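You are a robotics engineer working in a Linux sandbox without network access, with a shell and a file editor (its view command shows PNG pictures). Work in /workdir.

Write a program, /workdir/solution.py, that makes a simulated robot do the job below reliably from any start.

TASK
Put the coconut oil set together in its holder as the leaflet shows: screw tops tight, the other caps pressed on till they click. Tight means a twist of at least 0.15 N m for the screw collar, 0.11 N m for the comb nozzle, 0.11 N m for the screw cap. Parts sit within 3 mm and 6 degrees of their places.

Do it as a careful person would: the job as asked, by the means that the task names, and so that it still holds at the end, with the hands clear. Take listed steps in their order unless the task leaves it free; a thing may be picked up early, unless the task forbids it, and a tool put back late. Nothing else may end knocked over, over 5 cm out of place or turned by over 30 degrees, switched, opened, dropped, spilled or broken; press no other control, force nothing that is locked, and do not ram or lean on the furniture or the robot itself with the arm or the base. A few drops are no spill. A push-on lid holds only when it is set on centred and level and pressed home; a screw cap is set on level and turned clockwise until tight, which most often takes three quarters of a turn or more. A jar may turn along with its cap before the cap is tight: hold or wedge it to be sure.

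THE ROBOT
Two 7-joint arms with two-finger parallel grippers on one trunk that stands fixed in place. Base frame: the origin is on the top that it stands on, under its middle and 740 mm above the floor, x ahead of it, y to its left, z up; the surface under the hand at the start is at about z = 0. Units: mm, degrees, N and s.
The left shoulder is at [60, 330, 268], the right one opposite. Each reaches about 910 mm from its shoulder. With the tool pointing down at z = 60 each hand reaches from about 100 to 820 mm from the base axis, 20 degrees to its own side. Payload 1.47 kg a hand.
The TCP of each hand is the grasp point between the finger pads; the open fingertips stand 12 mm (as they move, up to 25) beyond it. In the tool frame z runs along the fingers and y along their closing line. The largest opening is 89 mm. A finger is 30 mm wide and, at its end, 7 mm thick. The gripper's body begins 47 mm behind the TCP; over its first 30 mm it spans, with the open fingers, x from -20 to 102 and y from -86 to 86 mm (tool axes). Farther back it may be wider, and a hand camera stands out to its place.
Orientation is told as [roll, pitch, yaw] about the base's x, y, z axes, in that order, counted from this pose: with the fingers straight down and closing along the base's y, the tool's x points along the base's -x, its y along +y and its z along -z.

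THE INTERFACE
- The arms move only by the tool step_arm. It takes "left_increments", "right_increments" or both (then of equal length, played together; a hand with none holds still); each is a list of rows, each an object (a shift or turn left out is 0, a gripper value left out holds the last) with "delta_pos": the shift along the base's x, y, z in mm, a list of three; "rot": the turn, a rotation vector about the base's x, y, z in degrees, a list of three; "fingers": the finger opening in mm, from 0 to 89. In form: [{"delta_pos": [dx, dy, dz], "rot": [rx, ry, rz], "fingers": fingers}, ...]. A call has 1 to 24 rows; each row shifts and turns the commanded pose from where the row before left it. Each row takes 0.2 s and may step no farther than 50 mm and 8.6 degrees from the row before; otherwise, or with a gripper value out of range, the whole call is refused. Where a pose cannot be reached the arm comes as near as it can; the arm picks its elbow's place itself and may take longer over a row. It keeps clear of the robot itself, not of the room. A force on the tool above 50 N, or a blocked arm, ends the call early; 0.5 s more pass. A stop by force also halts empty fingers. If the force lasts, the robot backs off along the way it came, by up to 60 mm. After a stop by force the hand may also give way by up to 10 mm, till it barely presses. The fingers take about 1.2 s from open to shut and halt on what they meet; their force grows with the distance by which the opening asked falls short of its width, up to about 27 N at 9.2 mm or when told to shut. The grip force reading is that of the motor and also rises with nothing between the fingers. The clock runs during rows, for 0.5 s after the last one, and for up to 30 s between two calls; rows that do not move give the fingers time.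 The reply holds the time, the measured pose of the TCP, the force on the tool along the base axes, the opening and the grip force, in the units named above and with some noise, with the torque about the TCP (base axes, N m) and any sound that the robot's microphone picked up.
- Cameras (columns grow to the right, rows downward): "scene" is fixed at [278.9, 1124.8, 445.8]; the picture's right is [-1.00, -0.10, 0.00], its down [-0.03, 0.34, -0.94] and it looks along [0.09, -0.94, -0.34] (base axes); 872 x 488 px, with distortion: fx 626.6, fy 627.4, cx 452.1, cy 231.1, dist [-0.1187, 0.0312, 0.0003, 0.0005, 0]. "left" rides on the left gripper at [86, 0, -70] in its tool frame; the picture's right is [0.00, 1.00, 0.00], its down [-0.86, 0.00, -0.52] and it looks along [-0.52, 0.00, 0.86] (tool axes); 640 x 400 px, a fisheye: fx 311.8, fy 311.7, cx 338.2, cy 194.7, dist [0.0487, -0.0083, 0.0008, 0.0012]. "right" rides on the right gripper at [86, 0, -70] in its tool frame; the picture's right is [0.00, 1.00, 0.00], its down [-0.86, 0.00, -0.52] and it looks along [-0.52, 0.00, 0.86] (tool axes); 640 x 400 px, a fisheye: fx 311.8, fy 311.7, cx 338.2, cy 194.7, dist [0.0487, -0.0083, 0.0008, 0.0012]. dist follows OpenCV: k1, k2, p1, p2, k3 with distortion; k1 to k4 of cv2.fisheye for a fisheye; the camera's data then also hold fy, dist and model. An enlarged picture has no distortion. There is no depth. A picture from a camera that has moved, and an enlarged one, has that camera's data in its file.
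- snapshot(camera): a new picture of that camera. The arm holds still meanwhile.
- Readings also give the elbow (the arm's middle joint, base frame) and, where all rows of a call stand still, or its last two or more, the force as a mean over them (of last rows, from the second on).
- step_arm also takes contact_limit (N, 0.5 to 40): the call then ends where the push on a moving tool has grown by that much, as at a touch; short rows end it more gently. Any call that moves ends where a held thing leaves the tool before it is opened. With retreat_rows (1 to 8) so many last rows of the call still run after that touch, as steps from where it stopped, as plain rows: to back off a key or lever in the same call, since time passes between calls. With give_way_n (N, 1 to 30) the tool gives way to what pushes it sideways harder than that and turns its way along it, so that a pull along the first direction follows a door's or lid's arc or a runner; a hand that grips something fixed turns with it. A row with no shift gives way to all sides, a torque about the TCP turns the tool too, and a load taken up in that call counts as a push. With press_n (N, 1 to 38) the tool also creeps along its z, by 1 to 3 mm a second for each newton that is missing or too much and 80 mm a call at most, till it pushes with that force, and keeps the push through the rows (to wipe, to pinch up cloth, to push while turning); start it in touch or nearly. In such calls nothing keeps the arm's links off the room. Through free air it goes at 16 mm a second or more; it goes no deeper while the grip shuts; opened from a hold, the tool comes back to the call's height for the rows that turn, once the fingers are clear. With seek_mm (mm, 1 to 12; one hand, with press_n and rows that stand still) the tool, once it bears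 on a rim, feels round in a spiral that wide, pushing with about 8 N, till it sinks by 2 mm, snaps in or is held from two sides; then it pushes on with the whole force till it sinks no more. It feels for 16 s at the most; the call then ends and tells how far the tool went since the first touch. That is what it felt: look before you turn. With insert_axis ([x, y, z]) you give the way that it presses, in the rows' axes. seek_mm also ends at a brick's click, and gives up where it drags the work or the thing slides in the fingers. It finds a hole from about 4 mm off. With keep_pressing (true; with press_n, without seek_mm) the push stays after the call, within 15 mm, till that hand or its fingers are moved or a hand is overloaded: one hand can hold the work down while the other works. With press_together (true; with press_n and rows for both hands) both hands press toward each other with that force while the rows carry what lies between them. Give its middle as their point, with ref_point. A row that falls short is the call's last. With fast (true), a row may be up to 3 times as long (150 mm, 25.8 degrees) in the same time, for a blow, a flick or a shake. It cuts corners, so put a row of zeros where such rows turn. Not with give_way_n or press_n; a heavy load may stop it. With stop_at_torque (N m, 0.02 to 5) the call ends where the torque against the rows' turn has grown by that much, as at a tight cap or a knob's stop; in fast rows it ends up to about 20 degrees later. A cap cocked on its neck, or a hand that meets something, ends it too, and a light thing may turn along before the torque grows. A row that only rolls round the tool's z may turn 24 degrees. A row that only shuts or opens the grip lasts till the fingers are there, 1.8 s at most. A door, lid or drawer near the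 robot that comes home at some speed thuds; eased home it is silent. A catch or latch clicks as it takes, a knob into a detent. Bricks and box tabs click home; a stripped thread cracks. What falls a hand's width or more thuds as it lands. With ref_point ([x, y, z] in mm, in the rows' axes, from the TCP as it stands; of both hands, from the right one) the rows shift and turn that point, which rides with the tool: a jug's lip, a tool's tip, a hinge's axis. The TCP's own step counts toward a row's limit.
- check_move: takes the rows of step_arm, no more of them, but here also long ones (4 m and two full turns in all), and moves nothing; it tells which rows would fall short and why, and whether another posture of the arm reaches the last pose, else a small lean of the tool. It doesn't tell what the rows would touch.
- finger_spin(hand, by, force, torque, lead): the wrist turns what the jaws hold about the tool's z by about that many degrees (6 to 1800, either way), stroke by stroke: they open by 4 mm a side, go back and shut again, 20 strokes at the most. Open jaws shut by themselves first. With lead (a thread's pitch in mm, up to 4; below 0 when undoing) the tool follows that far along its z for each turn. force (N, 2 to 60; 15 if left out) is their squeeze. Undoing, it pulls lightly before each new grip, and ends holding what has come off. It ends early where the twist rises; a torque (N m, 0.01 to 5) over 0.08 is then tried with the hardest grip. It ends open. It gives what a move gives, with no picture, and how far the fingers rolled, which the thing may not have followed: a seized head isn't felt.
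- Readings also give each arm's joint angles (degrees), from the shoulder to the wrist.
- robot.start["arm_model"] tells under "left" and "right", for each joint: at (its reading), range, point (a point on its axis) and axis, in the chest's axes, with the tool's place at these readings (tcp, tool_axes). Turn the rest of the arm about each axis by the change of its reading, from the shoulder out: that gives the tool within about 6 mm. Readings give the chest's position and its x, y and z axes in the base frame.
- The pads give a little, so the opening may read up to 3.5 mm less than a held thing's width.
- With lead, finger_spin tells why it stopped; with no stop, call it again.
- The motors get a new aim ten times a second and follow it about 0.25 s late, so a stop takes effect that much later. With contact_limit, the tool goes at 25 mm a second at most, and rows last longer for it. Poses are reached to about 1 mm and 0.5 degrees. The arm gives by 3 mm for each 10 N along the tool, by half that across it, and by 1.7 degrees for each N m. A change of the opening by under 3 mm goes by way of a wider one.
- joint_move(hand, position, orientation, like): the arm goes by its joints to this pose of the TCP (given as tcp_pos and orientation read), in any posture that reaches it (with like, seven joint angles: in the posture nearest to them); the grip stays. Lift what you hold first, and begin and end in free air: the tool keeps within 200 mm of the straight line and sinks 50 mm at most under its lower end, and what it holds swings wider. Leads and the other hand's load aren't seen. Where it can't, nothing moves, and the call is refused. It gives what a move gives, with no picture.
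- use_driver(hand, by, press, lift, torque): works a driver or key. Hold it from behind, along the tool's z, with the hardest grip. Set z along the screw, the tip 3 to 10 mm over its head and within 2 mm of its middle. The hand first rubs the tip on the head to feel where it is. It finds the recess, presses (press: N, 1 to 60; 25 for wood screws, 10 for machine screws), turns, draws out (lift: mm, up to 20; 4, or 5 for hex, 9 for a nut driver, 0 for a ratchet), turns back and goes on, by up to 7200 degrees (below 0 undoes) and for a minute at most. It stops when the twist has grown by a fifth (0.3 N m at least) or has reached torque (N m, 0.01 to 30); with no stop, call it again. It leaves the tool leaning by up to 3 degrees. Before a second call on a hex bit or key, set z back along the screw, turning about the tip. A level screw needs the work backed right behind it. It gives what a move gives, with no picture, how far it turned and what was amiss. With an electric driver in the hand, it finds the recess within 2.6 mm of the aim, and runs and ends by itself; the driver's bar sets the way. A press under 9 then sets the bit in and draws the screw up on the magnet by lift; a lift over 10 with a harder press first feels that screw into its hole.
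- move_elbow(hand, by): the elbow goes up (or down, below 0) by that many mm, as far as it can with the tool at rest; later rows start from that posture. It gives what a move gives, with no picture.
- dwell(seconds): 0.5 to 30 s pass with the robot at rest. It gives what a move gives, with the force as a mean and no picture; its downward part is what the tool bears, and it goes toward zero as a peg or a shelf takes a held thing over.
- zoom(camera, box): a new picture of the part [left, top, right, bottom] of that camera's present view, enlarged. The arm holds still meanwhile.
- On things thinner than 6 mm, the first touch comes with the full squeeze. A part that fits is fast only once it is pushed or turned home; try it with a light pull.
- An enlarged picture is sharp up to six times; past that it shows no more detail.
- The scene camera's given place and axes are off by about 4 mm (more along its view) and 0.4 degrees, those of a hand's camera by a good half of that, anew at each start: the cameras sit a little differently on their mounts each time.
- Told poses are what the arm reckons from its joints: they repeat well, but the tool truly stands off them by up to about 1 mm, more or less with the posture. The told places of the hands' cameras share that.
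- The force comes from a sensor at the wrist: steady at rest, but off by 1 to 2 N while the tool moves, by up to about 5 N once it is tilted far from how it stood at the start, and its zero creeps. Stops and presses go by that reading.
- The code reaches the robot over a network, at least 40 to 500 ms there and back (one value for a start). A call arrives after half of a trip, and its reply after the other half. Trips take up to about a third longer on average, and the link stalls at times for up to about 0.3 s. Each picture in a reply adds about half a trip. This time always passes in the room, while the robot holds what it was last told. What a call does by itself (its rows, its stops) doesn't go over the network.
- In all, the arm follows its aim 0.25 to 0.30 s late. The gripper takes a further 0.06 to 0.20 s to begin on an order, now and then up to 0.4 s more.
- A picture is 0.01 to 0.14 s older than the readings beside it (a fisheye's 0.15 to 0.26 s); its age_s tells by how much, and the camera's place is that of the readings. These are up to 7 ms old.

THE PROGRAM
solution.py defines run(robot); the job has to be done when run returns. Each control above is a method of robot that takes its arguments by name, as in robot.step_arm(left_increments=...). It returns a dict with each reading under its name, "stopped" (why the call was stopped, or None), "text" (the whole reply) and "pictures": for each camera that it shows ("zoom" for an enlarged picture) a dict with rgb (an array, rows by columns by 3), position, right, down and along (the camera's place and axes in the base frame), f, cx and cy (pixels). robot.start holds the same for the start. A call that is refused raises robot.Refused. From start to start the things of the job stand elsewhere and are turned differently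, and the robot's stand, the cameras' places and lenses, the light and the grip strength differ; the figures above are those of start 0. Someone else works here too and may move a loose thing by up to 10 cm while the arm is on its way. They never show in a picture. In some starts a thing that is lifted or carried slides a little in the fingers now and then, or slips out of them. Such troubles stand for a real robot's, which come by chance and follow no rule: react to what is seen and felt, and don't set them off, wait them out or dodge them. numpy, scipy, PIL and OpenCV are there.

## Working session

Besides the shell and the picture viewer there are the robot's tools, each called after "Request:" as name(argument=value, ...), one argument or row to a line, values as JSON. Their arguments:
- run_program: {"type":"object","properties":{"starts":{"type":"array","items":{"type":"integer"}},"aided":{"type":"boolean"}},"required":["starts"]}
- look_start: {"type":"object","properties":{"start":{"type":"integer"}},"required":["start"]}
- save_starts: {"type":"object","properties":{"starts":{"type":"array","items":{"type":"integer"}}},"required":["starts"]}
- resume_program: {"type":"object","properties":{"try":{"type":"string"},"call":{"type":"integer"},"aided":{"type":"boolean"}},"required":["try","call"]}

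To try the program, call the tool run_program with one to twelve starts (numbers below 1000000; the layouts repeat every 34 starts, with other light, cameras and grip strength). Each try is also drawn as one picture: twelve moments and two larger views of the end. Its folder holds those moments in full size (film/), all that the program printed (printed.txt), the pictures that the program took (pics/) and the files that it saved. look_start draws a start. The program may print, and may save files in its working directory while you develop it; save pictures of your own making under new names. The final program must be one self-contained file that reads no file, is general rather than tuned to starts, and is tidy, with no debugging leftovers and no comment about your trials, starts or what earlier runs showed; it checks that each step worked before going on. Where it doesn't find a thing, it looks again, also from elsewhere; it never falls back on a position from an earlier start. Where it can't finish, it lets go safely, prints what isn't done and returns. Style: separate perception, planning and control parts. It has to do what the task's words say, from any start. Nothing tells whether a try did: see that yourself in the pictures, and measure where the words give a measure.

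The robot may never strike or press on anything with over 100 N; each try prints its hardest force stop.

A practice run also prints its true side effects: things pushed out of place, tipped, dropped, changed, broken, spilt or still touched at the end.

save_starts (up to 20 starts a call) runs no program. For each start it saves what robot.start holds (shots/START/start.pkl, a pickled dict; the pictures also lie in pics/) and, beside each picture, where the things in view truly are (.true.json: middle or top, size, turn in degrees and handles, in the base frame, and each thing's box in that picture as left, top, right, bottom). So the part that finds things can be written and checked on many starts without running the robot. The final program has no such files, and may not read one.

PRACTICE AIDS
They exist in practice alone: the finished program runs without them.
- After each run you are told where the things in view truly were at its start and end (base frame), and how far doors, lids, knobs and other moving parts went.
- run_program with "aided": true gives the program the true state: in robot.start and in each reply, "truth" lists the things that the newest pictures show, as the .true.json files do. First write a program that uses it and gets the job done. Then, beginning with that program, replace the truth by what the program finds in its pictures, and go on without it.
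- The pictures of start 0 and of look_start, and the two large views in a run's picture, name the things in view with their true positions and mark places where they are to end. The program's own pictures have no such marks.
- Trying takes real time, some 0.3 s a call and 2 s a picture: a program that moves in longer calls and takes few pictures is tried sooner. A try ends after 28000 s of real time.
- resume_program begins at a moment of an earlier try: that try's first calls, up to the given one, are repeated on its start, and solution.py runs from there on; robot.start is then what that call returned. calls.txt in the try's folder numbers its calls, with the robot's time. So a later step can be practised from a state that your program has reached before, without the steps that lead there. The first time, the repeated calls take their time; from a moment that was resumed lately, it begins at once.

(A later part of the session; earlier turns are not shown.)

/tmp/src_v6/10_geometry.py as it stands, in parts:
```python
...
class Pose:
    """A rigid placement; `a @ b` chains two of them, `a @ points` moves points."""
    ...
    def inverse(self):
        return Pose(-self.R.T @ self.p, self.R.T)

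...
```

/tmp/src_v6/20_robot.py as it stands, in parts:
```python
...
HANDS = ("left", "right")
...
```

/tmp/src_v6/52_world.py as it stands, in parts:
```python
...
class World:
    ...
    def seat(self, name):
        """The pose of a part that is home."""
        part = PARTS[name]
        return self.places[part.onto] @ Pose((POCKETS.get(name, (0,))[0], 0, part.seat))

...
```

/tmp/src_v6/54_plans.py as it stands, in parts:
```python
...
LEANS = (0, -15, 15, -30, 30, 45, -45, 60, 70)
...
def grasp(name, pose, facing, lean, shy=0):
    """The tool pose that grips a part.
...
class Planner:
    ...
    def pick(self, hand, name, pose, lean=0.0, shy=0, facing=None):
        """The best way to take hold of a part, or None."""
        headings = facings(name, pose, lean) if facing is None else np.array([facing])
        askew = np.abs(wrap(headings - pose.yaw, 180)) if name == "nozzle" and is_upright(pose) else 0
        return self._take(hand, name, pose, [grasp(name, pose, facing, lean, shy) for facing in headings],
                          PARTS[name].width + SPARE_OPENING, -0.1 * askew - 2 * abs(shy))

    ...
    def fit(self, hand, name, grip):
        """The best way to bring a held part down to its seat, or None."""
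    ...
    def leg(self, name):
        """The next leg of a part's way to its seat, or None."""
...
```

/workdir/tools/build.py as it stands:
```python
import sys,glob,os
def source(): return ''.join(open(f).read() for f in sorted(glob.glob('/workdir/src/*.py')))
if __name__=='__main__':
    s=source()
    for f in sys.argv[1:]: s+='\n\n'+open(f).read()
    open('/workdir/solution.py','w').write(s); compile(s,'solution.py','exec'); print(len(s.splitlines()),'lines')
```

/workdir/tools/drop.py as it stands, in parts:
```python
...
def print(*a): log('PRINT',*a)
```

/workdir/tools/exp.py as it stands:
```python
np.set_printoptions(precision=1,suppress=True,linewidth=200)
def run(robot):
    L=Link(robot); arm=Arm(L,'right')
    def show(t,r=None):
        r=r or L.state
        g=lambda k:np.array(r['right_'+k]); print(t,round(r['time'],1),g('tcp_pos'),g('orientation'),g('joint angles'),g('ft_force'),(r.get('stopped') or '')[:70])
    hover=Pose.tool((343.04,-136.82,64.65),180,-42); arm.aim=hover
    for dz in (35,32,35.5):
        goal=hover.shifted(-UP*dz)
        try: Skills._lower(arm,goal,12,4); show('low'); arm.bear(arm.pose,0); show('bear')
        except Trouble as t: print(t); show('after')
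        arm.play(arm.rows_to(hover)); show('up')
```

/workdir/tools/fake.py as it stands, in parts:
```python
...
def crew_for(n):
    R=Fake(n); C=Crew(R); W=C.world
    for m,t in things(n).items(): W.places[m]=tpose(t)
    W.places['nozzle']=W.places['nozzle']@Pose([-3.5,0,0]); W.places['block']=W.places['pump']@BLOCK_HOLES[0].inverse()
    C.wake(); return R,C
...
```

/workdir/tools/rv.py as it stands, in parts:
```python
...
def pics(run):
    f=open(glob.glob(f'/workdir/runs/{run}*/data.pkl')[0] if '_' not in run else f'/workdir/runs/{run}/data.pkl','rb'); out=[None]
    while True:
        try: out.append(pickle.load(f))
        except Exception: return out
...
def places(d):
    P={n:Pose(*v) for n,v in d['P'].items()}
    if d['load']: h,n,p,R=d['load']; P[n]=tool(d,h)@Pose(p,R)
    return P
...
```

```bash
cd /workdir; cat tools/dbg.py | head -80; cat tools/rv.py | head -30; echo "ATTEMPTS = 3" > tools/exp.py; python3 tools/build.py tools/dbg.py tools/exp.py
```

```text
# ---------------------------------------------------------------- development harness
import pickle as _pk, time as _time, sys as _sys, traceback as _tb, resource as _res
np.set_printoptions(precision=1,suppress=True,linewidth=220)
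_log=open('log.txt','w',buffering=1); _print=print
def log(*a): _print(*a,file=_log)
def print(*a): _print(*a); log('PRINT',*a)
_NAMES={'marble bottle holder':'holder','brown square bottle':'brown','white square bottle':'white','blue square bottle':'blue','pump':'pump','screw collar':'collar','pump button':'button','pump hood':'hood','comb nozzle':'nozzle','tip cap':'tip','roller ball insert':'roller','screw cap':'cap','leaflet':'leaflet'}
class _D: n=0; pics=0; truth={}; world=None; crew=None; data=open('data.pkl','wb'); t0=_time.time()
def _stack(skip=2):
    f=_sys._getframe(skip); out=[]
    while f and f.f_code.co_name!='run' and len(out)<9:
        if not f.f_code.co_name.startswith(('<','_w')) and f.f_code.co_name not in('call','play'): out.append(f.f_code.co_name)
        f=f.f_back
    return '<'.join(out[:3])
def _truth(tr):
    if isinstance(tr,dict): tr=tr.get('things',tr)
    for t in tr:
        if t['name'] in _NAMES:
            n=_NAMES[t['name']]; o=_D.truth.get(n)
            if o and np.linalg.norm(np.subtract(o['centre'],t['centre']))>4 and not(_D.crew and _D.crew.load and _D.crew.load.name==n): log('   TRUTH moved',n,np.array(o['centre']),'->',np.array(t['centre']),t['foot_top_z'],t['yaw'])
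            _D.truth[n]=t
def _tp(n):
    t=_D.truth.get(n)
    if not t: return None
    P=Pose.upright([*t['centre'][:2],t['foot_top_z'][0]],t['yaw'])
    return P@Pose([-3.5,0,0]) if n=='nozzle' else P
_call=Link.call
def _wcall(self,name,**k):
    if _D.n==0 and 'truth' in self.robot.start: _truth(self.robot.start['truth'])
    try: r=_call(self,name,**k)
    except Trouble as t: log('REFUSED',name,t,k if name!='step_arm' else ''); raise
    _D.n+=1
    h=k.get('hand') or k.get('camera') or ('left' if 'left_increments' in k else 'right' if 'right_increments' in k else '')
    s=f"{_D.n} {r.get('time',0):.0f}s {name[:5]} {h[:1]} {_stack()}"
    if name in('step_arm','joint_move'):
        s+=f" p{np.array(r[h+'_tcp_pos'])} o{np.array(r[h+'_orientation'])} F{np.array(r.get(h+'_mean force',r[h+'_ft_force']))} Mz {r[h+'_wrist_torque'][2]:.2f} w {r[h+'_opening']}"
        if name=='joint_move': s+=f" dq {np.abs(np.array(r[h+'_joint angles'])-k['like']).max():.0f}"
        c=_D.crew
        if c and c.load and c.load.hand==h and PARTS[c.load.name].onto in c.world.places:
            m=(c.arms[h].pose@c.load.grip).p-c.world.seat(c.load.name).p
            if np.abs(m).max()<40: s+=f' miss{m}'
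    if r.get('heard'): s+=f" HEARD {r['heard']}"
    if r.get('stopped'): s+=' STOP '+r['stopped'][:150]
    if 'truth' in r: _truth(r['truth'])
    for c,d in r.get('pictures',{}).items():
        _D.pics+=1; s+=f' pic{_D.pics}'
        d={k2:v for k2,v in d.items() if k2!='rgb'}; d.update(n=_D.n,tag=_stack(),cam=h,png=cv2.imencode('.png',r['pictures'][c]['rgb'][...,:3],[cv2.IMWRITE_PNG_COMPRESSION,1])[1],state={k2:v for k2,v in self.state.items() if k2 not in('pictures','text','truth','arm_model')},T=dict(_D.truth))
        c=_D.crew
        if c: d.update(P={n:(v.p,v.R) for n,v in c.world.places.items()},mounts={h2:(e.mount.p,e.mount.R) for h2,e in c.eyes.items()},tints={h2:e.tint for h2,e in c.eyes.items()},load=c.load and (c.load.hand,c.load.name,c.load.grip.p,c.load.grip.R))
        _pk.dump(d,_D.data); _D.data.flush()
    log(s); return r
Link.call=_wcall
_cinit=Crew.__init__
def _wcinit(self,robot): _cinit(self,robot); _D.crew=self
Crew.__init__=_wcinit
def _name(shape): return next((n for n,v in SHAPES.items() if v is shape),'fingers')
def _err(n,pose,axes):
    t=_tp(n)
    if not t: return ''
    return f' true{(pose.p-t.p)@axes}'+(f' {wrap(pose.yaw-t.yaw,YAW_PERIODS.get(n,360)):.1f}' if n in YAW_PERIODS or n in('nozzle','leaflet') else '')
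_find=Fitter.find
def _wfind(self,pose,*a,**k):
    f=_find(self,pose,*a,**k); n=_name(self.shape); st=_stack()
    if 'identify' not in st: log(f'   fit {n} {st} sup {f.support:.2f}/{f.count} d{(f.pose.p-pose.p)@self.axes} r{turn_vector(f.pose.R@pose.R.T)@self.axes}'+_err(n,f.pose,self.axes))
    return f
Fitter.find=_wfind
_bears=CloseUp.bears_out
def _wbears(self,n,fit,covers):
    r=_bears(self,n,fit,covers); log(f'   bears {n} {_stack()} {r} sup {fit.support:.2f}/{fit.count} col {self.colour_share(n,fit.pose,covers):.2f} tilt {fit.pose.tilt:.0f} at{fit.pose.p}'+_err(n,fit.pose,np.eye(3))); return r
CloseUp.bears_out=_wbears
_cand=Survey.candidates
def _wcand(self,n,*a,**k):
    r=_cand(self,n,*a,**k); t=_tp(n if n!='block' else 'pump')
    log(f'   cand {n}',*[f'{s:.2f}'+(f'({np.linalg.norm((P.p-t.p)[:2]):.0f})' if t else str(P.p[:2].round())) for s,P in r]); return r
Survey.candidates=_wcand
def _wrap_run(run):
    def wrapped(robot):
        try: run(robot)
        except Exception: log(_tb.format_exc()); _print(_tb.format_exc()[-600:])
        log('END calls',_D.n,'pics',_D.pics,'cpu',round(_time.process_time()),'real',round(_time.time()-_D.t0),'MB',_res.getrusage(0).ru_maxrss//1024)
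"""rv.py RUN pic[:name,name] ... -> view/a.png ; names are drawn at the believed place, NAME! at the true one"""
from side import *
import os
def pics(run):
    f=open(glob.glob(f'/workdir/runs/{run}*/data.pkl')[0] if '_' not in run else f'/workdir/runs/{run}/data.pkl','rb'); out=[None]
    while True:
        try: out.append(pickle.load(f))
        except Exception: return out
def tp(d,n):
    t=d['T'][n]; P=Pose.upright([*t['centre'][:2],t['foot_top_z'][0]],t['yaw']); return P@Pose([-3.5,0,0]) if n=='nozzle' else P
def closeup(d):
    d['rgb']=cv2.imdecode(d['png'],1); h=d['cam']
    if h=='scene': return CloseUp(Picture(d),None,Pose(),50)
    if h+'_opening' not in d['state']: return CloseUp(Picture(d),d['tints'][h],Picture(d).pose@Pose(*d['mounts'][h]).inverse(),50)
    T=tool(d,h); return CloseUp(Picture(d,T@Pose(*d['mounts'][h])),d['tints'][h],T,d['state'][h+'_opening'])
def places(d):
    P={n:Pose(*v) for n,v in d['P'].items()}
    if d['load']: h,n,p,R=d['load']; P[n]=tool(d,h)@Pose(p,R)
    return P
if __name__=='__main__':
    ims=[];labs=[]; scale=float(os.environ.get('S',.6))
    for a in sys.argv[1:]:
        if '_' in a: D=pics(a); continue
        k,names=(a.split(':')+[''])[:2]; d=D[int(k)]; v=closeup(d); P=places(d)
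        ims.append(draw(v.picture,[(SHAPES[n.strip('!')],tp(d,n[:-1]) if n[-1]=='!' else P[n]) for n in names.split(',') if n],v.hand,count=150)); labs.append(a)
    cv2.imwrite('/workdir/view/a.png',montage(ims,min(len(ims),int(os.environ.get('C',3))),scale,labs))
2907 lines
```

Request:
run_program(
  starts=[229],
)

```text
start 229: the program ran to its end; ended at 122 s after 67 calls; force stops 0; side effects: none; picture: runs/051_start229/film.png
truly, at the start (base frame, mm): marble bottle holder middle [128.0, -94.0, 16.0], turned -97.0 degrees; brown square bottle middle [162.0, 228.0, 44.0], turned -112.0 degrees; white square bottle middle [482.0, 315.0, 49.0], turned 16.0 degrees; blue square bottle middle [288.0, 220.0, 36.0], turned -9.0 degrees; pump middle [285.0, -259.0, 50.0], turned -90.0 degrees; screw collar middle [286.0, -473.0, 10.0], turned 12.0 degrees; pump button middle [354.0, -191.0, 8.0], turned -79.0 degrees; pump hood middle [17.0, -189.0, 17.0], turned -57.0 degrees; comb nozzle middle [276.0, 124.0, 36.0], turned -118.0 degrees; tip cap middle [227.0, 157.0, 8.0], turned -17.0 degrees; roller ball insert middle [241.0, -127.0, 10.0], turned -27.0 degrees; screw cap middle [46.0, -408.0, 15.0], turned 114.0 degrees; leaflet middle [504.0, -98.0, 133.0], turned -95.0 degrees
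truly, at the end (base frame, mm): marble bottle holder middle [128.0, -94.0, 16.0], turned -97.0 degrees; brown square bottle middle [162.0, 228.0, 44.0], turned -112.0 degrees; white square bottle middle [482.0, 315.0, 49.0], turned 16.0 degrees; blue square bottle middle [288.0, 220.0, 36.0], turned -9.0 degrees; pump middle [285.0, -259.0, 50.0], turned -90.0 degrees; screw collar middle [286.0, -473.0, 10.0], turned 12.0 degrees; pump button middle [354.0, -191.0, 8.0], turned -79.0 degrees; pump hood middle [17.0, -189.0, 17.0], turned -57.0 degrees; comb nozzle middle [276.0, 124.0, 36.0], turned -118.0 degrees; tip cap middle [464.0, -476.0, 8.0], turned -17.0 degrees; roller ball insert middle [241.0, -127.0, 10.0], turned -27.0 degrees; screw cap middle [46.0, -408.0, 15.0], turned 114.0 degrees; leaflet middle [504.0, -98.0, 133.0], turned -95.0 degrees
brown bottle: no arm can get at it
brown bottle: no arm can get at it
Giving up: the brown bottle does not get home
Not done: brown bottle, white bottle, blue bottle, pump, roller ball insert, screw cap, screw collar, comb nozzle, tip cap, pump button, pump hood
```

```bash
cd /workdir; python3 tools/build.py; cat > /tmp/u1.py <<'E'
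import sys; sys.path.insert(0,'/workdir/tools')
from rv import *
from fake import crew_for
D=pics('051_start229'); R,C=crew_for(25); W=C.world; P=C.planner; true=dict(W.places)
bel=places(D[-1])
for n in bel: print(n,bel[n].p.round(1),round(bel[n].yaw,1),(bel[n].p-true[n].p).round(1))
for tag,pl in (('true',true),('bel',bel)):
    W.places=dict(pl); name='brown'; pose=W.places[name]
    print(tag,W.seat(name).p)
    for lean in LEANS[:5]:
        fits={h:P.fit(h,name,grasp(name,Pose(),0,lean).inverse()) for h in HANDS}
        picks={h:P.pick(h,name,pose,lean) for h in HANDS}
        print(lean,'fit',{h:m and round(m.score,1) for h,m in fits.items()},'pick',{h:m and round(m.score,1) for h,m in picks.items()})
    L=P.leg(name); print(L and (L.pick.hand,L.spot,L.score))
E
python3 /tmp/u1.py
```

```text
2820 lines
leaflet [ 504.6 -101.     0. ] -94.8 [ 0.6 -3.   0. ]
holder [453.7  -8.9   0. ] 85.2 [325.7  85.1   0. ]
block [ 283.8 -284.     0. ] 89.8 [-1.2  1.   0. ]
pump [ 284.  -257.9    8. ] 0.0 [-1.   1.1  0. ]
white [483.8 315.    0. ] 15.8 [ 1.8 -0.   0. ]
blue [288.8 223.1   0. ] 80.2 [0.8 3.1 0. ]
nozzle [277.8 129.1   0. ] -124.0 [0.2 2.  0. ]
collar [ 284.  -471.3    0. ] 0.0 [-2.   1.7  0. ]
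button [ 353.4 -189.9    0. ] 0.0 [-0.6  1.1  0. ]
roller [ 240.6 -125.2    0. ] 0.0 [-0.4  1.8  0. ]
hood [  16.  -190.1    0. ] 0.0 [-1.  -1.1  0. ]
cap [  44.3 -407.5    0. ] 0.0 [-1.7  0.5  0. ]
tip [ 464.1 -475.9    0. ] 0.0 [ 237.1 -632.9    0. ]
true [138.02 -12.36   8.  ]
0 fit {'left': np.float64(22.9), 'right': np.float64(22.9)} pick {'left': None, 'right': np.float64(-1.1)}
-15 fit {'left': np.float64(24.2), 'right': np.float64(23.9)} pick {'left': np.float64(1.9), 'right': np.float64(24.1)}
15 fit {'left': np.float64(23.0), 'right': np.float64(23.3)} pick {'left': None, 'right': np.float64(10.0)}
-30 fit {'left': np.float64(24.6), 'right': np.float64(24.5)} pick {'left': np.float64(24.9), 'right': np.float64(24.3)}
30 fit {'left': np.float64(18.0), 'right': np.float64(20.1)} pick {'left': np.float64(13.5), 'right': np.float64(22.5)}
('right', array([ 464., -436.,    0.]), np.float64(22.427731059934956))Traceback (most recent call last):
  File "/tmp/u1.py", line 8, in <module>
    W.places=dict(pl); name='brown'; pose=W.places[name]
                                          ~~~~~~~~^^^^^^
KeyError: 'brown'
```

```bash
cd /workdir; grep -n "holder\|leaflet" runs/051_start229/log.txt | cut -c1-220 | head -30; sed -n 1,30p runs/051_start229/log.txt | cut -c1-170; cat src/66_scout.py src/40_survey.py src/42_closeups.py
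```

```text
1:   cand leaflet 0.62[368. -80.] 0.55[ 504. -100.] 0.46[468. -84.] 0.43[ 436. -172.]
2:   fit leaflet find_leaflet<look_round sup 0.54/469 d[ 0.6 -1.   0. ] r[0.  0.  0.2]
12:   cand holder 0.79[132. -92.] 0.25[64.  4.] 0.20[448.  -4.] 0.19[ 116. -360.]
14:   bears holder identify<_examine<search True sup 0.58/170 col 0.74 tilt 0 at[453.7  -8.9   0. ]
   cand leaflet 0.62[368. -80.] 0.55[ 504. -100.] 0.46[468. -84.] 0.43[ 436. -172.]
   fit leaflet find_leaflet<look_round sup 0.54/469 d[ 0.6 -1.   0. ] r[0.  0.  0.2]
1 5s step_ l wake<look_round p[423.5 185.5 340.3] o[-0.1  0.   0. ] F[ 0.1 -0.1  0. ] Mz 0.00 w 49.9
2 7s step_ r wake<look_round p[ 350.4 -174.6  339.6] o[0. 0. 0.] F[ 0.1 -0.1 -0. ] Mz -0.01 w 49.9
3 0s snaps s view<search<look_round pic1
4 0s zoom l look<calibrate<search pic2
   fit fingers calibrate<search<look_round sup 0.77/130 d[ 1.1 -1.8 -2.1] r[-0. -0.  0.]
5 0s zoom r look<calibrate<search pic3
   fit fingers calibrate<search<look_round sup 0.66/137 d[-2.6  0.2  1.8] r[-0.1 -0.   0. ]
6 0s snaps l glance<view<search pic4
7 0s snaps r glance<view<search pic5
   cand holder 0.79[132. -92.] 0.25[64.  4.] 0.20[448.  -4.] 0.19[ 116. -360.]
8 0s zoom l look<_close_up<_examine pic6
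   bears holder identify<_examine<search True sup 0.58/170 col 0.74 tilt 0 at[453.7  -8.9   0. ]
   cand block 0.84[ 284. -276.] 0.24[ 548. -688.] 0.23[ 452. -696.] 0.23[468. 608.]
9 0s zoom r look<_close_up<_examine pic7
   bears block identify<_examine<search True sup 0.67/231 col 0.89 tilt 0 at[ 283.8 -284.     0. ]
10 0s zoom r look<_close_up<_examine pic8
   bears pump identify<_examine<search False sup 0.28/129 col 0.00 tilt 0 at[ 283.  -304.5    8. ]
11 0s zoom r look<_close_up<_examine pic9
   bears pump identify<_examine<search True sup 0.64/144 col 1.00 tilt 0 at[ 284.  -257.9    8. ]
   cand brown 0.60[140.  -8.] 0.44[132. -92.] 0.42[176. 248.] 0.42[160. 228.]
   cand white 0.76[480. 312.] 0.67[  88. -192.] 0.61[164.  16.] 0.60[ 136. -200.]
12 0s zoom l look<_close_up<_examine pic10
   bears white identify<_examine<search True sup 0.87/279 col 0.83 tilt 0 at[483.8 315.    0. ]
   cand blue 0.70[288. 216.] 0.66[292. 276.] 0.36[ 284. -468.] 0.35[  20. -188.]
13 0s zoom r look<_close_up<_examine pic11
   bears blue identify<_examine<search True sup 0.72/270 col 0.57 tilt 0 at[288.8 223.1   0. ]
   cand nozzle 1.03[280. 128.] 0.35[ 288. -468.] 0.33[  20. -188.] 0.30[228. 160.]
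14 0s zoom r look<_close_up<_examine pic12


LEAST_SCORE = 0.15
REACH = 800.0
PERCHES = {"holder": [(x, y, 32) for x in range(-105, 106, 42) for y in (-22, 22)],
           "block": [(x, 0, 66) for x in (-34, 0, 34)]}


class Guess(NamedTuple):
    """Where a thing may be, and whether it would be "standing", "fallen" or "seated" there."""

    score: float
    pose: Pose
    state: str


class Scout:
    """Finds things: picks out candidates in wide views, and goes to where close-ups can bear them out."""

    def __init__(self, crew):
        self.crew, self.world = crew, crew.world
        self.viewpoints = None

    def find_leaflet(self, views):
        """The leaflet is large enough to be told from wide views alone; it faces the robot."""
        guesses = [self.world.places["leaflet"]] if "leaflet" in self.world.places else [
            pose for score, pose in Survey(self.world.table, views).candidates("leaflet", [])
            if score > 0.3 and pose.R[:, 1] @ pose.p > 0]
        if guesses:
            fitter = Fitter(SHAPES["leaflet"], [(view.picture, []) for view in views])
            self.world.places["leaflet"] = fitter.find(guesses[0], (16, 16, 0, 0, 0, 5), 4, keep=2).pose
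            for view in views:
                view.picture.forget_edges()

    def search(self, names, views=(), near=None, fallen=False, rounds=10):
        """Looks for these things, first round the point `near`, till all are found or the views run out."""
        crew, table = self.crew, self.world.table
        survey = Survey(table, list(views) + [crew.view("scene")])
        refuted = {name: [] for name in names}
        self.viewpoints = self.viewpoints or list_viewpoints(crew.planner)
        viewpoints, hands = list(self.viewpoints), [hand for hand in HANDS if crew.arms[hand].pose.p[2] > 100]
        for done in range(rounds):
            for hand in hands:
                if not crew.eyes[hand].calibrated and abs(crew.arms[hand].opening - HALF_OPEN) < 3:
                    crew.eyes[hand].calibrate()
            survey.views += [crew.view(hand) for hand in hands]
            if "leaflet" not in self.world.places:
                self.find_leaflet(survey.views)
            doubtful = [spot for name in names if name not in self.world.places
                        for spot in self._examine(name, self._guesses(name, survey, fallen, done >= 3), refuted[name])]
            if all(name in self.world.places for name in names):
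                break
            hands = self._go_and_see(viewpoints, self._wanted(survey, doubtful, near))
            if not hands:
                break

    def _guesses(self, name, survey, fallen, thorough):
        """Where a thing may be. The pump stands in the block; a fallen part may be on its seat or on a thing too."""
        places, fallen = self.world.places, fallen and name in PARTS
        guesses = [Guess(0.5, self.world.lost[name], "standing")] if name in self.world.lost.keys() - PARTS else []
        if name != "pump" or fallen:
            candidates = survey.candidates(name, outlines_of(self.world.covers()))
            guesses += [Guess(score, pose, "fallen" if fallen else "standing")
                        for score, pose in candidates if score > LEAST_SCORE]
        if name == "pump" and "block" in places:
            guesses += [Guess(0.25, places["block"] @ hole, "standing") for hole in BLOCK_HOLES]
        if fallen and PARTS[name].onto in places:
            guesses.append(Guess(0.1 + 0.2 * thorough, self.world.seat(name), "seated"))
        if fallen and thorough:
            guesses += [Guess(0.1, places[thing] @ Pose(spot), "fallen")
                        for thing in PERCHES if thing in places for spot in PERCHES[thing]]
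        return guesses

    def _examine(self, name, guesses, refuted):
        """Takes close-ups of the guesses; returns the scores and spots of those that call for a better view."""
        doubtful = []
        for score, guess, state in guesses:
            if sum(np.linalg.norm(guess.p - spot) < 20 for spot, _ in refuted) >= (3 if is_raised(guess.p) else 2):
                continue
            margin = SHAPES[name].height / 2 if state == "fallen" else 0
            view = self._close_up(guess.p, guess @ SHAPES[name].corners, margin, refuted)
            pose = view and view.identify(name, guess, self.world.covers(), state)
            if pose:
                self.world.move(name, pose)
                return []
            doubtful.append((score, guess.p))
        return doubtful

    def _close_up(self, spot, corners, margin, refuted):
        """A close-up from the hand that sees the spot best, unless it has been looked at from there before."""
        table, known = self.world.table, [] if is_raised(spot) else self.world.covers()
        probes = corners[::max(1, len(corners) // 40)]

        def quality(hand):
            camera = self.crew.eyes[hand].camera()
            eye = camera.pose.p
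            shadow = table.shadow(eye, self.crew.outlines(hand), spot[2] + 8)
            behind_robot = ndimage.binary_dilation(shadow, iterations=3)
            seen_before = any(np.linalg.norm(spot - at) < 20 and np.linalg.norm(eye - old) < 50 for at, old in refuted)
            if behind_robot[table.cell(spot)] or hidden_by(known, probes, eye).mean() > 0.45 or seen_before:
                return 0.0
            return np.percentile(sharpness(camera, probes), 25)

        best, hand = max((quality(hand), hand) for hand in HANDS)
        if best < SHARP_ENOUGH:
            return None
        view = self.crew.eyes[hand].look(corners, 22 + margin)
        refuted.append((spot, view.picture.pose.p))
        return view

    def _wanted(self, survey, doubtful, near):
        """A coarse map of where another view would help."""
        table, known = self.world.table, outlines_of(self.world.covers())
        cells = table.cells[::COARSE, ::COARSE]
        seen = sum(weight for _, weight in survey.weights(8, known))[::COARSE, ::COARSE]
        reach = np.min([np.linalg.norm((cells - arm.chain.shoulder)[..., :2], axis=2)
                        for arm in self.crew.arms.values()], 0)
        wanted = np.exp(-seen / 0.2) * np.clip((REACH - reach) / 150, 0, 1) * np.clip(table.margin(cells) / 150, 0, 1)
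        if near is not None:
            wanted *= 0.1 + 3 * np.exp(-(np.linalg.norm((cells - near)[..., :2], axis=2) / 150) ** 2)
        for score, spot in doubtful:
            radius = 90 if is_raised(spot) else 1.1 * COARSE * CELL
            round_it = np.linalg.norm((cells - spot)[..., :2], axis=2) < radius
            wanted += 100 * score * round_it / max(round_it.sum(), 1)
        return wanted

    def _go_and_see(self, viewpoints, wanted):
        """Moves a hand to the best of the viewpoints left; returns a list of the hands that have moved."""
        crew, known = self.crew, outlines_of(self.world.covers())
        for _ in range(4):
            index = best_viewpoint(viewpoints, self.world.table, wanted, lambda v: crew.eyes[v.hand].camera(v.tool),
                                   lambda v: crew.outlines(v.hand, v.q) + known)
            if index is None:
                break
            viewpoint = viewpoints.pop(index)
            if crew.load and crew.load.hand == viewpoint.hand:
                continue
            try:
                crew.travel(viewpoint.hand, viewpoint.q)
                return [viewpoint.hand]
            except Trouble as trouble:
                print(trouble)
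        return []


# ======================================================================================
# Perception: finding things on the table by their colours
# ======================================================================================

CELL = 4.0
WIDEST_ANGLE = 56.0


def level_grid(xs, ys):
    return np.stack(np.meshgrid(xs, ys, [0], indexing="ij"), -1)[:, :, 0]


def large_parts(mask, least):
    labels = ndimage.label(mask)[0]
    return (np.bincount(labels.ravel()) > least)[labels] & (labels > 0)


class Table:
    """The rectangle of the table top, with a grid of cells on it."""

    def __init__(self, views):
        plane = level_grid(np.arange(-800, 1400, 8.0), np.arange(-1300, 1300, 8.0))
        seen = plane[large_parts(sum(view.sample(view.bare_table(), plane) for view in views) > 0, 500)]
        if len(seen) < 2000:
            raise Trouble("the table is not in sight")

        def area(angle):
            return np.prod(np.ptp(np.percentile(seen[::3] @ turn(UP * angle), [0.3, 99.7], 0), axis=0)[:2])

        yaw = min(np.arange(-45, 45, 0.5), key=area)
        low, high = np.percentile(seen @ turn(UP * yaw), [0.05, 99.95], 0)
        self.pose, self.half = Pose.upright(turn(UP * yaw) @ (low + high) / 2, yaw), (high - low)[:2] / 2
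        self.cells = self.pose @ level_grid(*[np.arange(-half, half, CELL) for half in self.half])

    def walls(self):
        """Nothing is known to be free beyond the edges that lie ahead of the robot."""
        edges = [(sign * self.pose.R[:, k], self.half[k]) for k in (0, 1) for sign in (-1, 1)]
        return [Wall(normal, normal @ self.pose.p + half - 20) for normal, half in edges if normal[0] > 0.5]

    def margin(self, points):
        """How far inside the table's edges the points lie."""
        return (self.half - np.abs((self.pose.inverse() @ points)[..., :2])).min(-1)

    def cell(self, point):
        """The index of the cell under a point."""
        index = ((self.pose.inverse() @ point)[:2] + self.half) / CELL
        return tuple(np.clip(index, 0, np.array(self.cells.shape[:2]) - 1).astype(int))

    def shadow(self, eye, outlines, z, stride=1):
        """Which cells, raised to the height z, are hidden from the eye by solids with these outlines."""
        mask = np.zeros(self.cells[::stride, ::stride].shape[:2], np.uint8)
        for points in outlines:
            points = points[points[:, 2] < eye[2] - 10]
            if len(points) > 2 and points[:, 2].max() > z:
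                cast = eye + (points - eye) * ((eye[2] - z) / (eye[2] - np.maximum(points[:, 2:], z)))
                index = ((self.pose.inverse() @ cast)[:, :2] + self.half) / (CELL * stride)
                cv2.fillConvexPoly(mask, cv2.convexHull(np.round(index[:, ::-1]).astype(np.int32)), 1)
        return mask > 0


def sharpness(picture, points):
    """Pixels to the millimetre at these points; 0 where they are not in the picture."""
    sight = points - picture.pose.p
    distance = np.linalg.norm(sight, axis=-1)
    ahead = sight @ picture.pose.R[:, 2] > distance * np.cos(np.radians(WIDEST_ANGLE))
    return picture.focus[0] / distance * (ahead & picture.inside(picture.project(points), 3))


class View:
    """A wide picture with its colours taken relative to the table's, and the outlines of the robot at that time."""

    def __init__(self, picture, tint, robot=(), trust=1.0):
        self.picture, self.robot, self.trust = picture, robot, trust
        self.tints = (tints(picture.rgb) - tint).astype(np.float16)
        self.layers = {}

    def sample(self, image, points):
        return cv2.remap(image, self.picture.project(points).astype(np.float32), None, cv2.INTER_LINEAR)

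    def bare_table(self):
        """The large areas of the table's colour."""
        smooth = cv2.blur(self.tints.astype(np.float32), (3, 3))
        mask = cv2.morphologyEx((likeness(smooth, "table") > 0.5).astype(np.uint8), cv2.MORPH_OPEN, np.ones((5, 5)))
        return large_parts(mask, 0.015 * mask.size).astype(np.uint8)

    def layer(self, table, z):
        """The tints seen at the table's cells raised to the height z, and how much each of them counts."""
        if z not in self.layers:
            eye, points = self.picture.pose.p, table.cells + UP * z
            behind = eye + (points - eye) * eye[2] / (eye[2] - z)
            weight = self.trust * sharpness(self.picture, points) ** 2 * np.where(table.margin(behind) > 10, 1, 0.1)
            weight[ndimage.binary_dilation(table.shadow(eye, self.robot, z), iterations=3)] = 0
            self.layers[z] = np.dstack([self.sample(self.tints.astype(np.float32), points), weight]).astype(np.float16)
        layer = self.layers[z].astype(np.float32)
        return layer[..., :3], layer[..., 3]


def disc(radius):
    return lambda x, y: np.hypot(x, y) - radius


def slab(x_half, y_from, y_to):
    return lambda x, y: np.maximum(np.abs(x) - x_half, np.maximum(y_from - y, y - y_to))


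class Template(NamedTuple):
    """A thing's colour, and its cross sections as (height, distance from the section's rim)."""
< truncated lines 287-315 >
... level(yaw)[:2]
    distance = section(c * x + s * y, c * y - s * x)
    inside, ring = distance <= -1, (distance > 5) & (distance < 15)
    cut = 62 - int(np.maximum(np.abs(x), np.abs(y))[ring].max() / CELL)
    return (inside / inside.sum() - 0.5 * ring / ring.sum())[cut:125 - cut, cut:125 - cut].astype(np.float32)


class Survey:
    """What some wide views together tell of the things on the table."""

    def __init__(self, table, views=()):
        self.table, self.views = table, list(views)

    def weights(self, z, known):
        """For each view the tints at the height z, and their weights where no known thing is in the way."""
        for view in self.views:
            seen, weight = view.layer(self.table, z)
            hidden = ndimage.binary_dilation(self.table.shadow(view.picture.pose.p, known, z), iterations=1)
            yield seen, weight * ~hidden

    def evidence(self, z, colour, known):
        """Positive where the views agree on the colour at the height z, negative where they see the table."""
        votes, total = 0.0, 0.02
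        for seen, weight in self.weights(z, known):
            match, bare = likeness(seen, colour), likeness(seen, "table")
            votes, total = votes + weight * (match - bare), total + weight * (match + bare + 0.3)
        return votes / total

    def candidates(self, name, known, most=4):
        """The likeliest poses of a thing with their scores, best first."""
        template = TEMPLATES[name]
        layers = [(self.evidence(z, template.colour, known), section) for z, section in template.sections]
        best, best_yaw = np.full(layers[0][0].shape, -np.inf, np.float32), np.zeros(layers[0][0].shape)
        for yaw in template.yaws:
            score = sum(cv2.filter2D(layer, -1, kernel(section, yaw), borderType=cv2.BORDER_CONSTANT)
                        for layer, section in layers) / len(layers)
            best_yaw[score > best] = yaw
            best = np.maximum(best, score)
        best[self.table.margin(self.table.cells) < 20] = -1
        peaks = np.argwhere(best == ndimage.maximum_filter(best, 9))
        peaks = sorted(map(tuple, peaks), key=lambda peak: -best[peak])[:most]
        return [(float(best[peak]), Pose.upright(self.table.cells[peak], self.table.pose.yaw + best_yaw[peak]))
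                for peak in peaks]


# ======================================================================================
# Perception: telling and measuring things in enlarged pictures
# ======================================================================================

LEAST_SUPPORT = 0.42
FAINT = 0.23
TRACKED = 0.33
SURE = 0.55
BEYOND_DOUBT = 95.0
LEAST_COLOUR = 0.2
LEAST_RIBS = 0.45
SHARP_RIM = 0.72
FEWEST_EDGES = 60
YAW_PERIODS = {"holder": 360, "block": 180, "brown": 90, "white": 90, "blue": 90, "blue with roller": 90}
RESTING_TILTS = {"pump": (82,), "nozzle": (100, 96), "roller": (90, 131, 180)}
LEANING_TILTS = (35, 62, 115)


def is_upright(pose):
    return pose.tilt < 20


def is_inverted(pose):
    return pose.tilt > 160


def is_lying(pose):
    return not (is_upright(pose) or is_inverted(pose))


def agree(one, other):
    return np.linalg.norm(one.p - other.p) < 1.5


def is_raised(spot):
    """Whether a spot lies in or on another thing rather than on the table."""
    return spot[2] > 5


def resting_tilts(name):
    """The tilts, other than upright, at which a part comes to rest on level ground."""
    return RESTING_TILTS.get(name, (90, 180))


def attitudes(name, tilts):
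    """A spread of attitudes with these tilts; the nozzle's comb points to one side."""
    return [turn(UP * yaw) @ turn([0, tilt, 0]) @ turn(UP * roll)
            for tilt in tilts for yaw in range(0, 360 if tilt < 180 else YAW_PERIODS.get(name, 1), 30)
            for roll in ((-104, 104) if name == "nozzle" else (0,))]


def resting(name, spot, attitude):
    """The pose of a part that rests in this attitude with its middle over a spot of the ground."""
    pose = Pose(spot - attitude @ SHAPES[name].middle, attitude)
    return pose.shifted(UP * (spot[2] - lowest(name, pose)))


def lowest(name, pose):
    return (pose @ SHAPES[name].corners)[:, 2].min()


def likeliest(fits):
    return max(fits, key=lambda fit: fit.support * min(fit.count / 120, 1))


def overlaps(name, pose, things):
    """Whether a part in this pose would lie within one of the things, each a (shape, pose)."""
    skin = pose @ SHAPES[name].skin[::7]
    return any(piece.solid(place, 0).distance(skin).min() < -5 for shape, place in things for piece in shape.pieces)


class CloseUp:
    """An enlarged picture from a hand's camera; shifts are reckoned in the level axes of that hand."""

    def __init__(self, picture, tint, tool, opening):
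        self.picture, self.tint, self.tool = picture, tint, tool
        self.hand = hand_covers(tool, opening)
        self.axes = turn(UP * heading(np.cross(tool.R[:, 1], -UP)))

    def in_view(self, covers):
        """The hand, and those of the covers that may be in the picture."""
        spans = [self.picture.project(pose @ shape.corners[::3]) for shape, pose in covers]
        size = self.picture.width, self.picture.height
        return self.hand + [cover for cover, span in zip(covers, spans)
                            if (span.max(0) > -30).all() and (span.min(0) - 30 < size).all()]

    def fitter(self, name, covers):
        return Fitter(SHAPES[name], [(self.picture, self.in_view(covers))], self.axes)

    def is_hidden(self, name, pose, covers):
        return len(SHAPES[name].outline(pose, self.picture, self.in_view(covers), 300)[0]) < FEWEST_EDGES + 20

    def tints_at(self, points):
        pixels = self.picture.project(points).astype(np.float32)[None]
        smooth = cv2.blur(self.picture.rgb, (3, 3))
        patch = cv2.remap(smooth, pixels, None, cv2.INTER_LINEAR, borderMode=cv2.BORDER_REPLICATE)
        return log_tints(patch[0]) - self.tint

    def colour_share(self, name, pose, covers):
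        """How much of a thing's inside, as seen, has its colour."""
        rim = SHAPES[name].outline(pose, self.picture, self.in_view(covers), 120)[0]
        if not len(rim):
            return 0.0
        core = np.outer(np.clip(rim[:, 2], 3, SHAPES[name].height - 3), UP)
        return float(likeness(self.tints_at(pose @ (0.6 * rim + 0.4 * core)), TEMPLATES[name].colour).mean())

    def ribbed_share(self, pose, covers):
        """How much of the screw cap's side, as seen, has ribs that run along its axis."""
        picture, eye = self.picture, self.picture.pose.p
        points = pose @ np.vstack([circle(11.7, z) for z in range(6, 25, 3)])
        outward = unit(np.cross(np.cross(pose.R[:, 2], points - pose.p), pose.R[:, 2]))
        points = points[((outward * unit(eye - points)).sum(1) > 0.25) & picture.inside(picture.project(points), 3)]
        points = points[~hidden_by(self.in_view(covers), points, eye)]
        if len(points) < 10:
            return 0.0
        pixels = picture.project(points)
        across = unit(picture.project(points + pose.R[:, 2]) - pixels)[:, ::-1] * [1, -1]
        scale = picture.focus[0] / np.linalg.norm(pose.p - eye)
        return float(picture.edges_near(pixels, across, 0.5 * scale)[1].mean())

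    def bears_out(self, name, fit, covers):
        """Bottles are told by their size, the mirror-like cap by its ribs if it lies, and the rest by colour."""
        fewest = FEWEST_EDGES if is_raised(fit.pose.p) or is_lying(fit.pose) else 2 * FEWEST_EDGES
        if fit.support <= (LEAST_SUPPORT if name in PARTS else SURE) or fit.count <= fewest:
            return False
        if name == "cap":
            return not is_lying(fit.pose) or self.ribbed_share(fit.pose, covers) > LEAST_RIBS
        return name in POCKETS or self.colour_share(name, fit.pose, covers) > LEAST_COLOUR

    def comb_turned(self, pose):
        """The nozzle's pose, turned about its axis to where its teeth are seen: against the ground, or as stripes."""
        picture, eye = self.picture, self.picture.pose.p
        stem = Shape(SHAPES["nozzle"].pieces[:3])
        teeth = np.array([(x, 0, z) for x in np.linspace(6.5, 22, 9) for z in np.linspace(26, 55, 16)])
        stripes = np.array([cv2.dilate(edges, np.ones((5, 5))) for edges in picture.directed_edges])

        def evidence(turned):
            points = turned @ teeth
            pixels = picture.project(points)
            along, upward = (picture.project(points + axis) - pixels for axis in (turned.R[:, 0], turned.R[:, 2]))
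            area = np.abs(along[:, 0] * upward[:, 1] - along[:, 1] * upward[:, 0]) / np.square(along).sum(1).max() + 0.1
            seen = picture.inside(pixels) & ~hidden_by(self.hand + [(stem, pose)], points, eye, 0.3)
            column, row = np.round(pixels * seen[:, None]).astype(int).T
            striped = stripes[np.round(heading(along) / 22.5 + 4).astype(int) % 8, row, column]
            free = ~stem.hides(pose, eye + 1.5 * (points - eye), eye, 0.5)
            cue = likeness(self.tints_at(points), "green") * np.where(free, 0.6 + 0.4 * striped, striped) - 0.3
            within = np.where(teeth[:, 0] < 21, 1, -1)
            return (seen * np.sqrt(area) * cue * np.linalg.norm(along, axis=1) * within).sum()

        return max((pose @ Pose.upright((0, 0, 0), yaw) for yaw in range(0, 360, 4)), key=evidence)

    def right_way_round(self, name, pose, covers):
        """A cap's outline is much the same end for end; a sharp rim or a dark hole tells that its mouth is in view."""
        if name not in CAP_MOUTHS:
            return pose
        eye, radius = self.picture.pose.p, CAP_MOUTHS[name]
        ends = pose, pose @ Pose(UP * SHAPES[name].height, turn([180, 0, 0]))
        opened, closed = sorted(ends, key=lambda end: end.R[:, 2] @ (eye - end.p))
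        fitter = Fitter(Shape([lathe((radius, 0), (radius, 0.05))]), [(self.picture, self.in_view(covers))], opened.R)
        rim = fitter.refine(opened, (0.7, 0.7, 0, 0, 0, 0), 0.7)
        if opened.R[:, 2] @ unit(opened.p - eye) < 0.17 or rim.count < 200:
            return pose
        inside, outside = (np.median(self.tints_at(rim.pose @ circle(r, 0))[:, 2])
                           for r in (0.6 * radius, radius + 1.1))
        return opened if rim.support > (LEAST_SUPPORT if outside - inside > 0.5 else SHARP_RIM) else closed

    def track(self, name, pose, covers, reach, turn_by=0.0):
        """The fit of a thing that stands or lies within `reach` mm and `turn_by` degrees of this pose."""
        turn_by = turn_by if name in YAW_PERIODS or is_lying(pose) else 0.0
        step = max(0.6, reach / 9, np.ptp(SHAPES[name].corners) / 150)
        fitter, span = self.fitter(name, covers), (reach, reach, 0, 0, 0, turn_by)
        fit = fitter.find(pose, span, step)
        if name == "nozzle" and fit.support > LEAST_SUPPORT / 2:
            fit = fitter.refine(self.comb_turned(fit.pose), span, step)
        return fit

    def in_hand(self, name, pose):
        """The fit of a held part that has not tilted; it is taken to have slid only if that fits far better."""
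        fitter, square = self.fitter(name, []), name in POCKETS
        kept = fitter.find(pose, (3, 1, 0, 0, 0, 0), 0.6, (3, 1, 0, 0, 0, square))
        sunk = fitter.find(pose, (4, 0, 4.2, 0, 0, 0), 0.6, (4, 1, 4, 0, 0, square))
        return sunk if sunk.support > kept.support + (0.0 if square else 0.1) else kept

    def slid(self, name, pose):
        """The fit of a held part that may have slid or tilted between the fingers."""
        return self.fitter(name, []).find(pose, (8, 0, 10, 0, 20, 0), 1.0, (6, 1, 8, 1, 15, name in POCKETS))

    def seated(self, name, seat, covers):
        """The fit of a part that stands on its seat or somewhat higher."""
        return self.fitter(name, covers).find(seat, (1.2, 1.2, 8, 0, 0, 0), 0.6, (1, 1, 8, 0, 0, name in POCKETS))

    def _fallen(self, name, spot, covers, tilts, free=False):
        """The best fits of a part that lies near a spot at one of these tilts, or at any tilt near them if `free`."""
        fitter, reach = self.fitter(name, covers), 14 + SHAPES[name].height / 3
        roughs = [fitter.search(resting(name, spot, attitude), np.array([reach, reach, 0, 0, 0, 12]), reach / 11, 1)[0]
                  for attitude in attitudes(name, tilts)]
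        fits = []
        for rough in sorted(roughs, key=lambda fit: fit.support * np.sqrt(fit.count))[-6:]:
            fit = fitter.refine(rough.pose, (5, 5, 0, 0, 0, 20), 3)
            if free:
                pose = fitter.refine(fit.pose, (5, 5, 5, 20, 20, 20), 3).pose
                ground = np.r_[(pose @ SHAPES[name].middle)[:2], spot[2]]
                fit = self.track(name, resting(name, ground, pose.R), covers, 8, 6)
            fits.append(fit)
        return fits

    def _standing(self, name, guess, covers):
        """The best fits of a thing that stands near the guess, turned in all the ways that can be told apart."""
        if name in PARTS:
            return [self.track(name, Pose.upright(guess.p, yaw), covers, 14, 15)
                    for yaw in range(0, YAW_PERIODS.get(name, 1), 30)]
        return [self.track(name, guess @ Pose.upright((0, 0, 0), yaw), covers, 16, 8)
                for yaw in range(0, YAW_PERIODS[name], 180)]

    def _anyhow(self, name, guess, covers):
        """The best fit of a part that has come to rest near the guess, on level ground or leaning on something."""
        heavier = [] if name in POCKETS else [SHAPES[bottle] for bottle in POCKETS]
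        unmoved = [cover for cover in covers if cover[0] in heavier]

        def possible(fits):
            fits = [fit for fit in fits
                    if not overlaps(name, fit.pose, unmoved if fit.weight > BEYOND_DOUBT else covers)]
            return likeliest([Fit(guess)] + fits)

        fit = possible(self._standing(name, guess, covers) + self._fallen(name, guess.p, covers, resting_tilts(name)))
        fit = possible([fit, self.track(name, fit.pose, covers, 14, 8)])
        if fit.support > SURE + 0.15:
            return fit
        leaning = possible(self._fallen(name, guess.p, covers, resting_tilts(name)[:1] + LEANING_TILTS, free=True))
        return leaning if leaning.support > max(fit.support + 0.08, SURE - 0.05) else fit

    def identify(self, name, guess, covers, state):
        """The pose of the thing if it is "seated" at the guess, or "standing" or "fallen" near it; else None."""
        if state == "seated":
            fit = self.seated(name, guess, covers)
        elif state == "fallen":
            fit = self._anyhow(name, guess, covers)
            if is_raised(guess.p) and (fit.support < SURE - 0.04 or fit.count < 100):
                return None
        else:
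            fit = likeliest(self._standing(name, guess, covers))
            fit = likeliest([fit, self.track(name, fit.pose, covers, 14, 8)])
        return self.right_way_round(name, fit.pose, covers) if self.bears_out(name, fit, covers) else None
```

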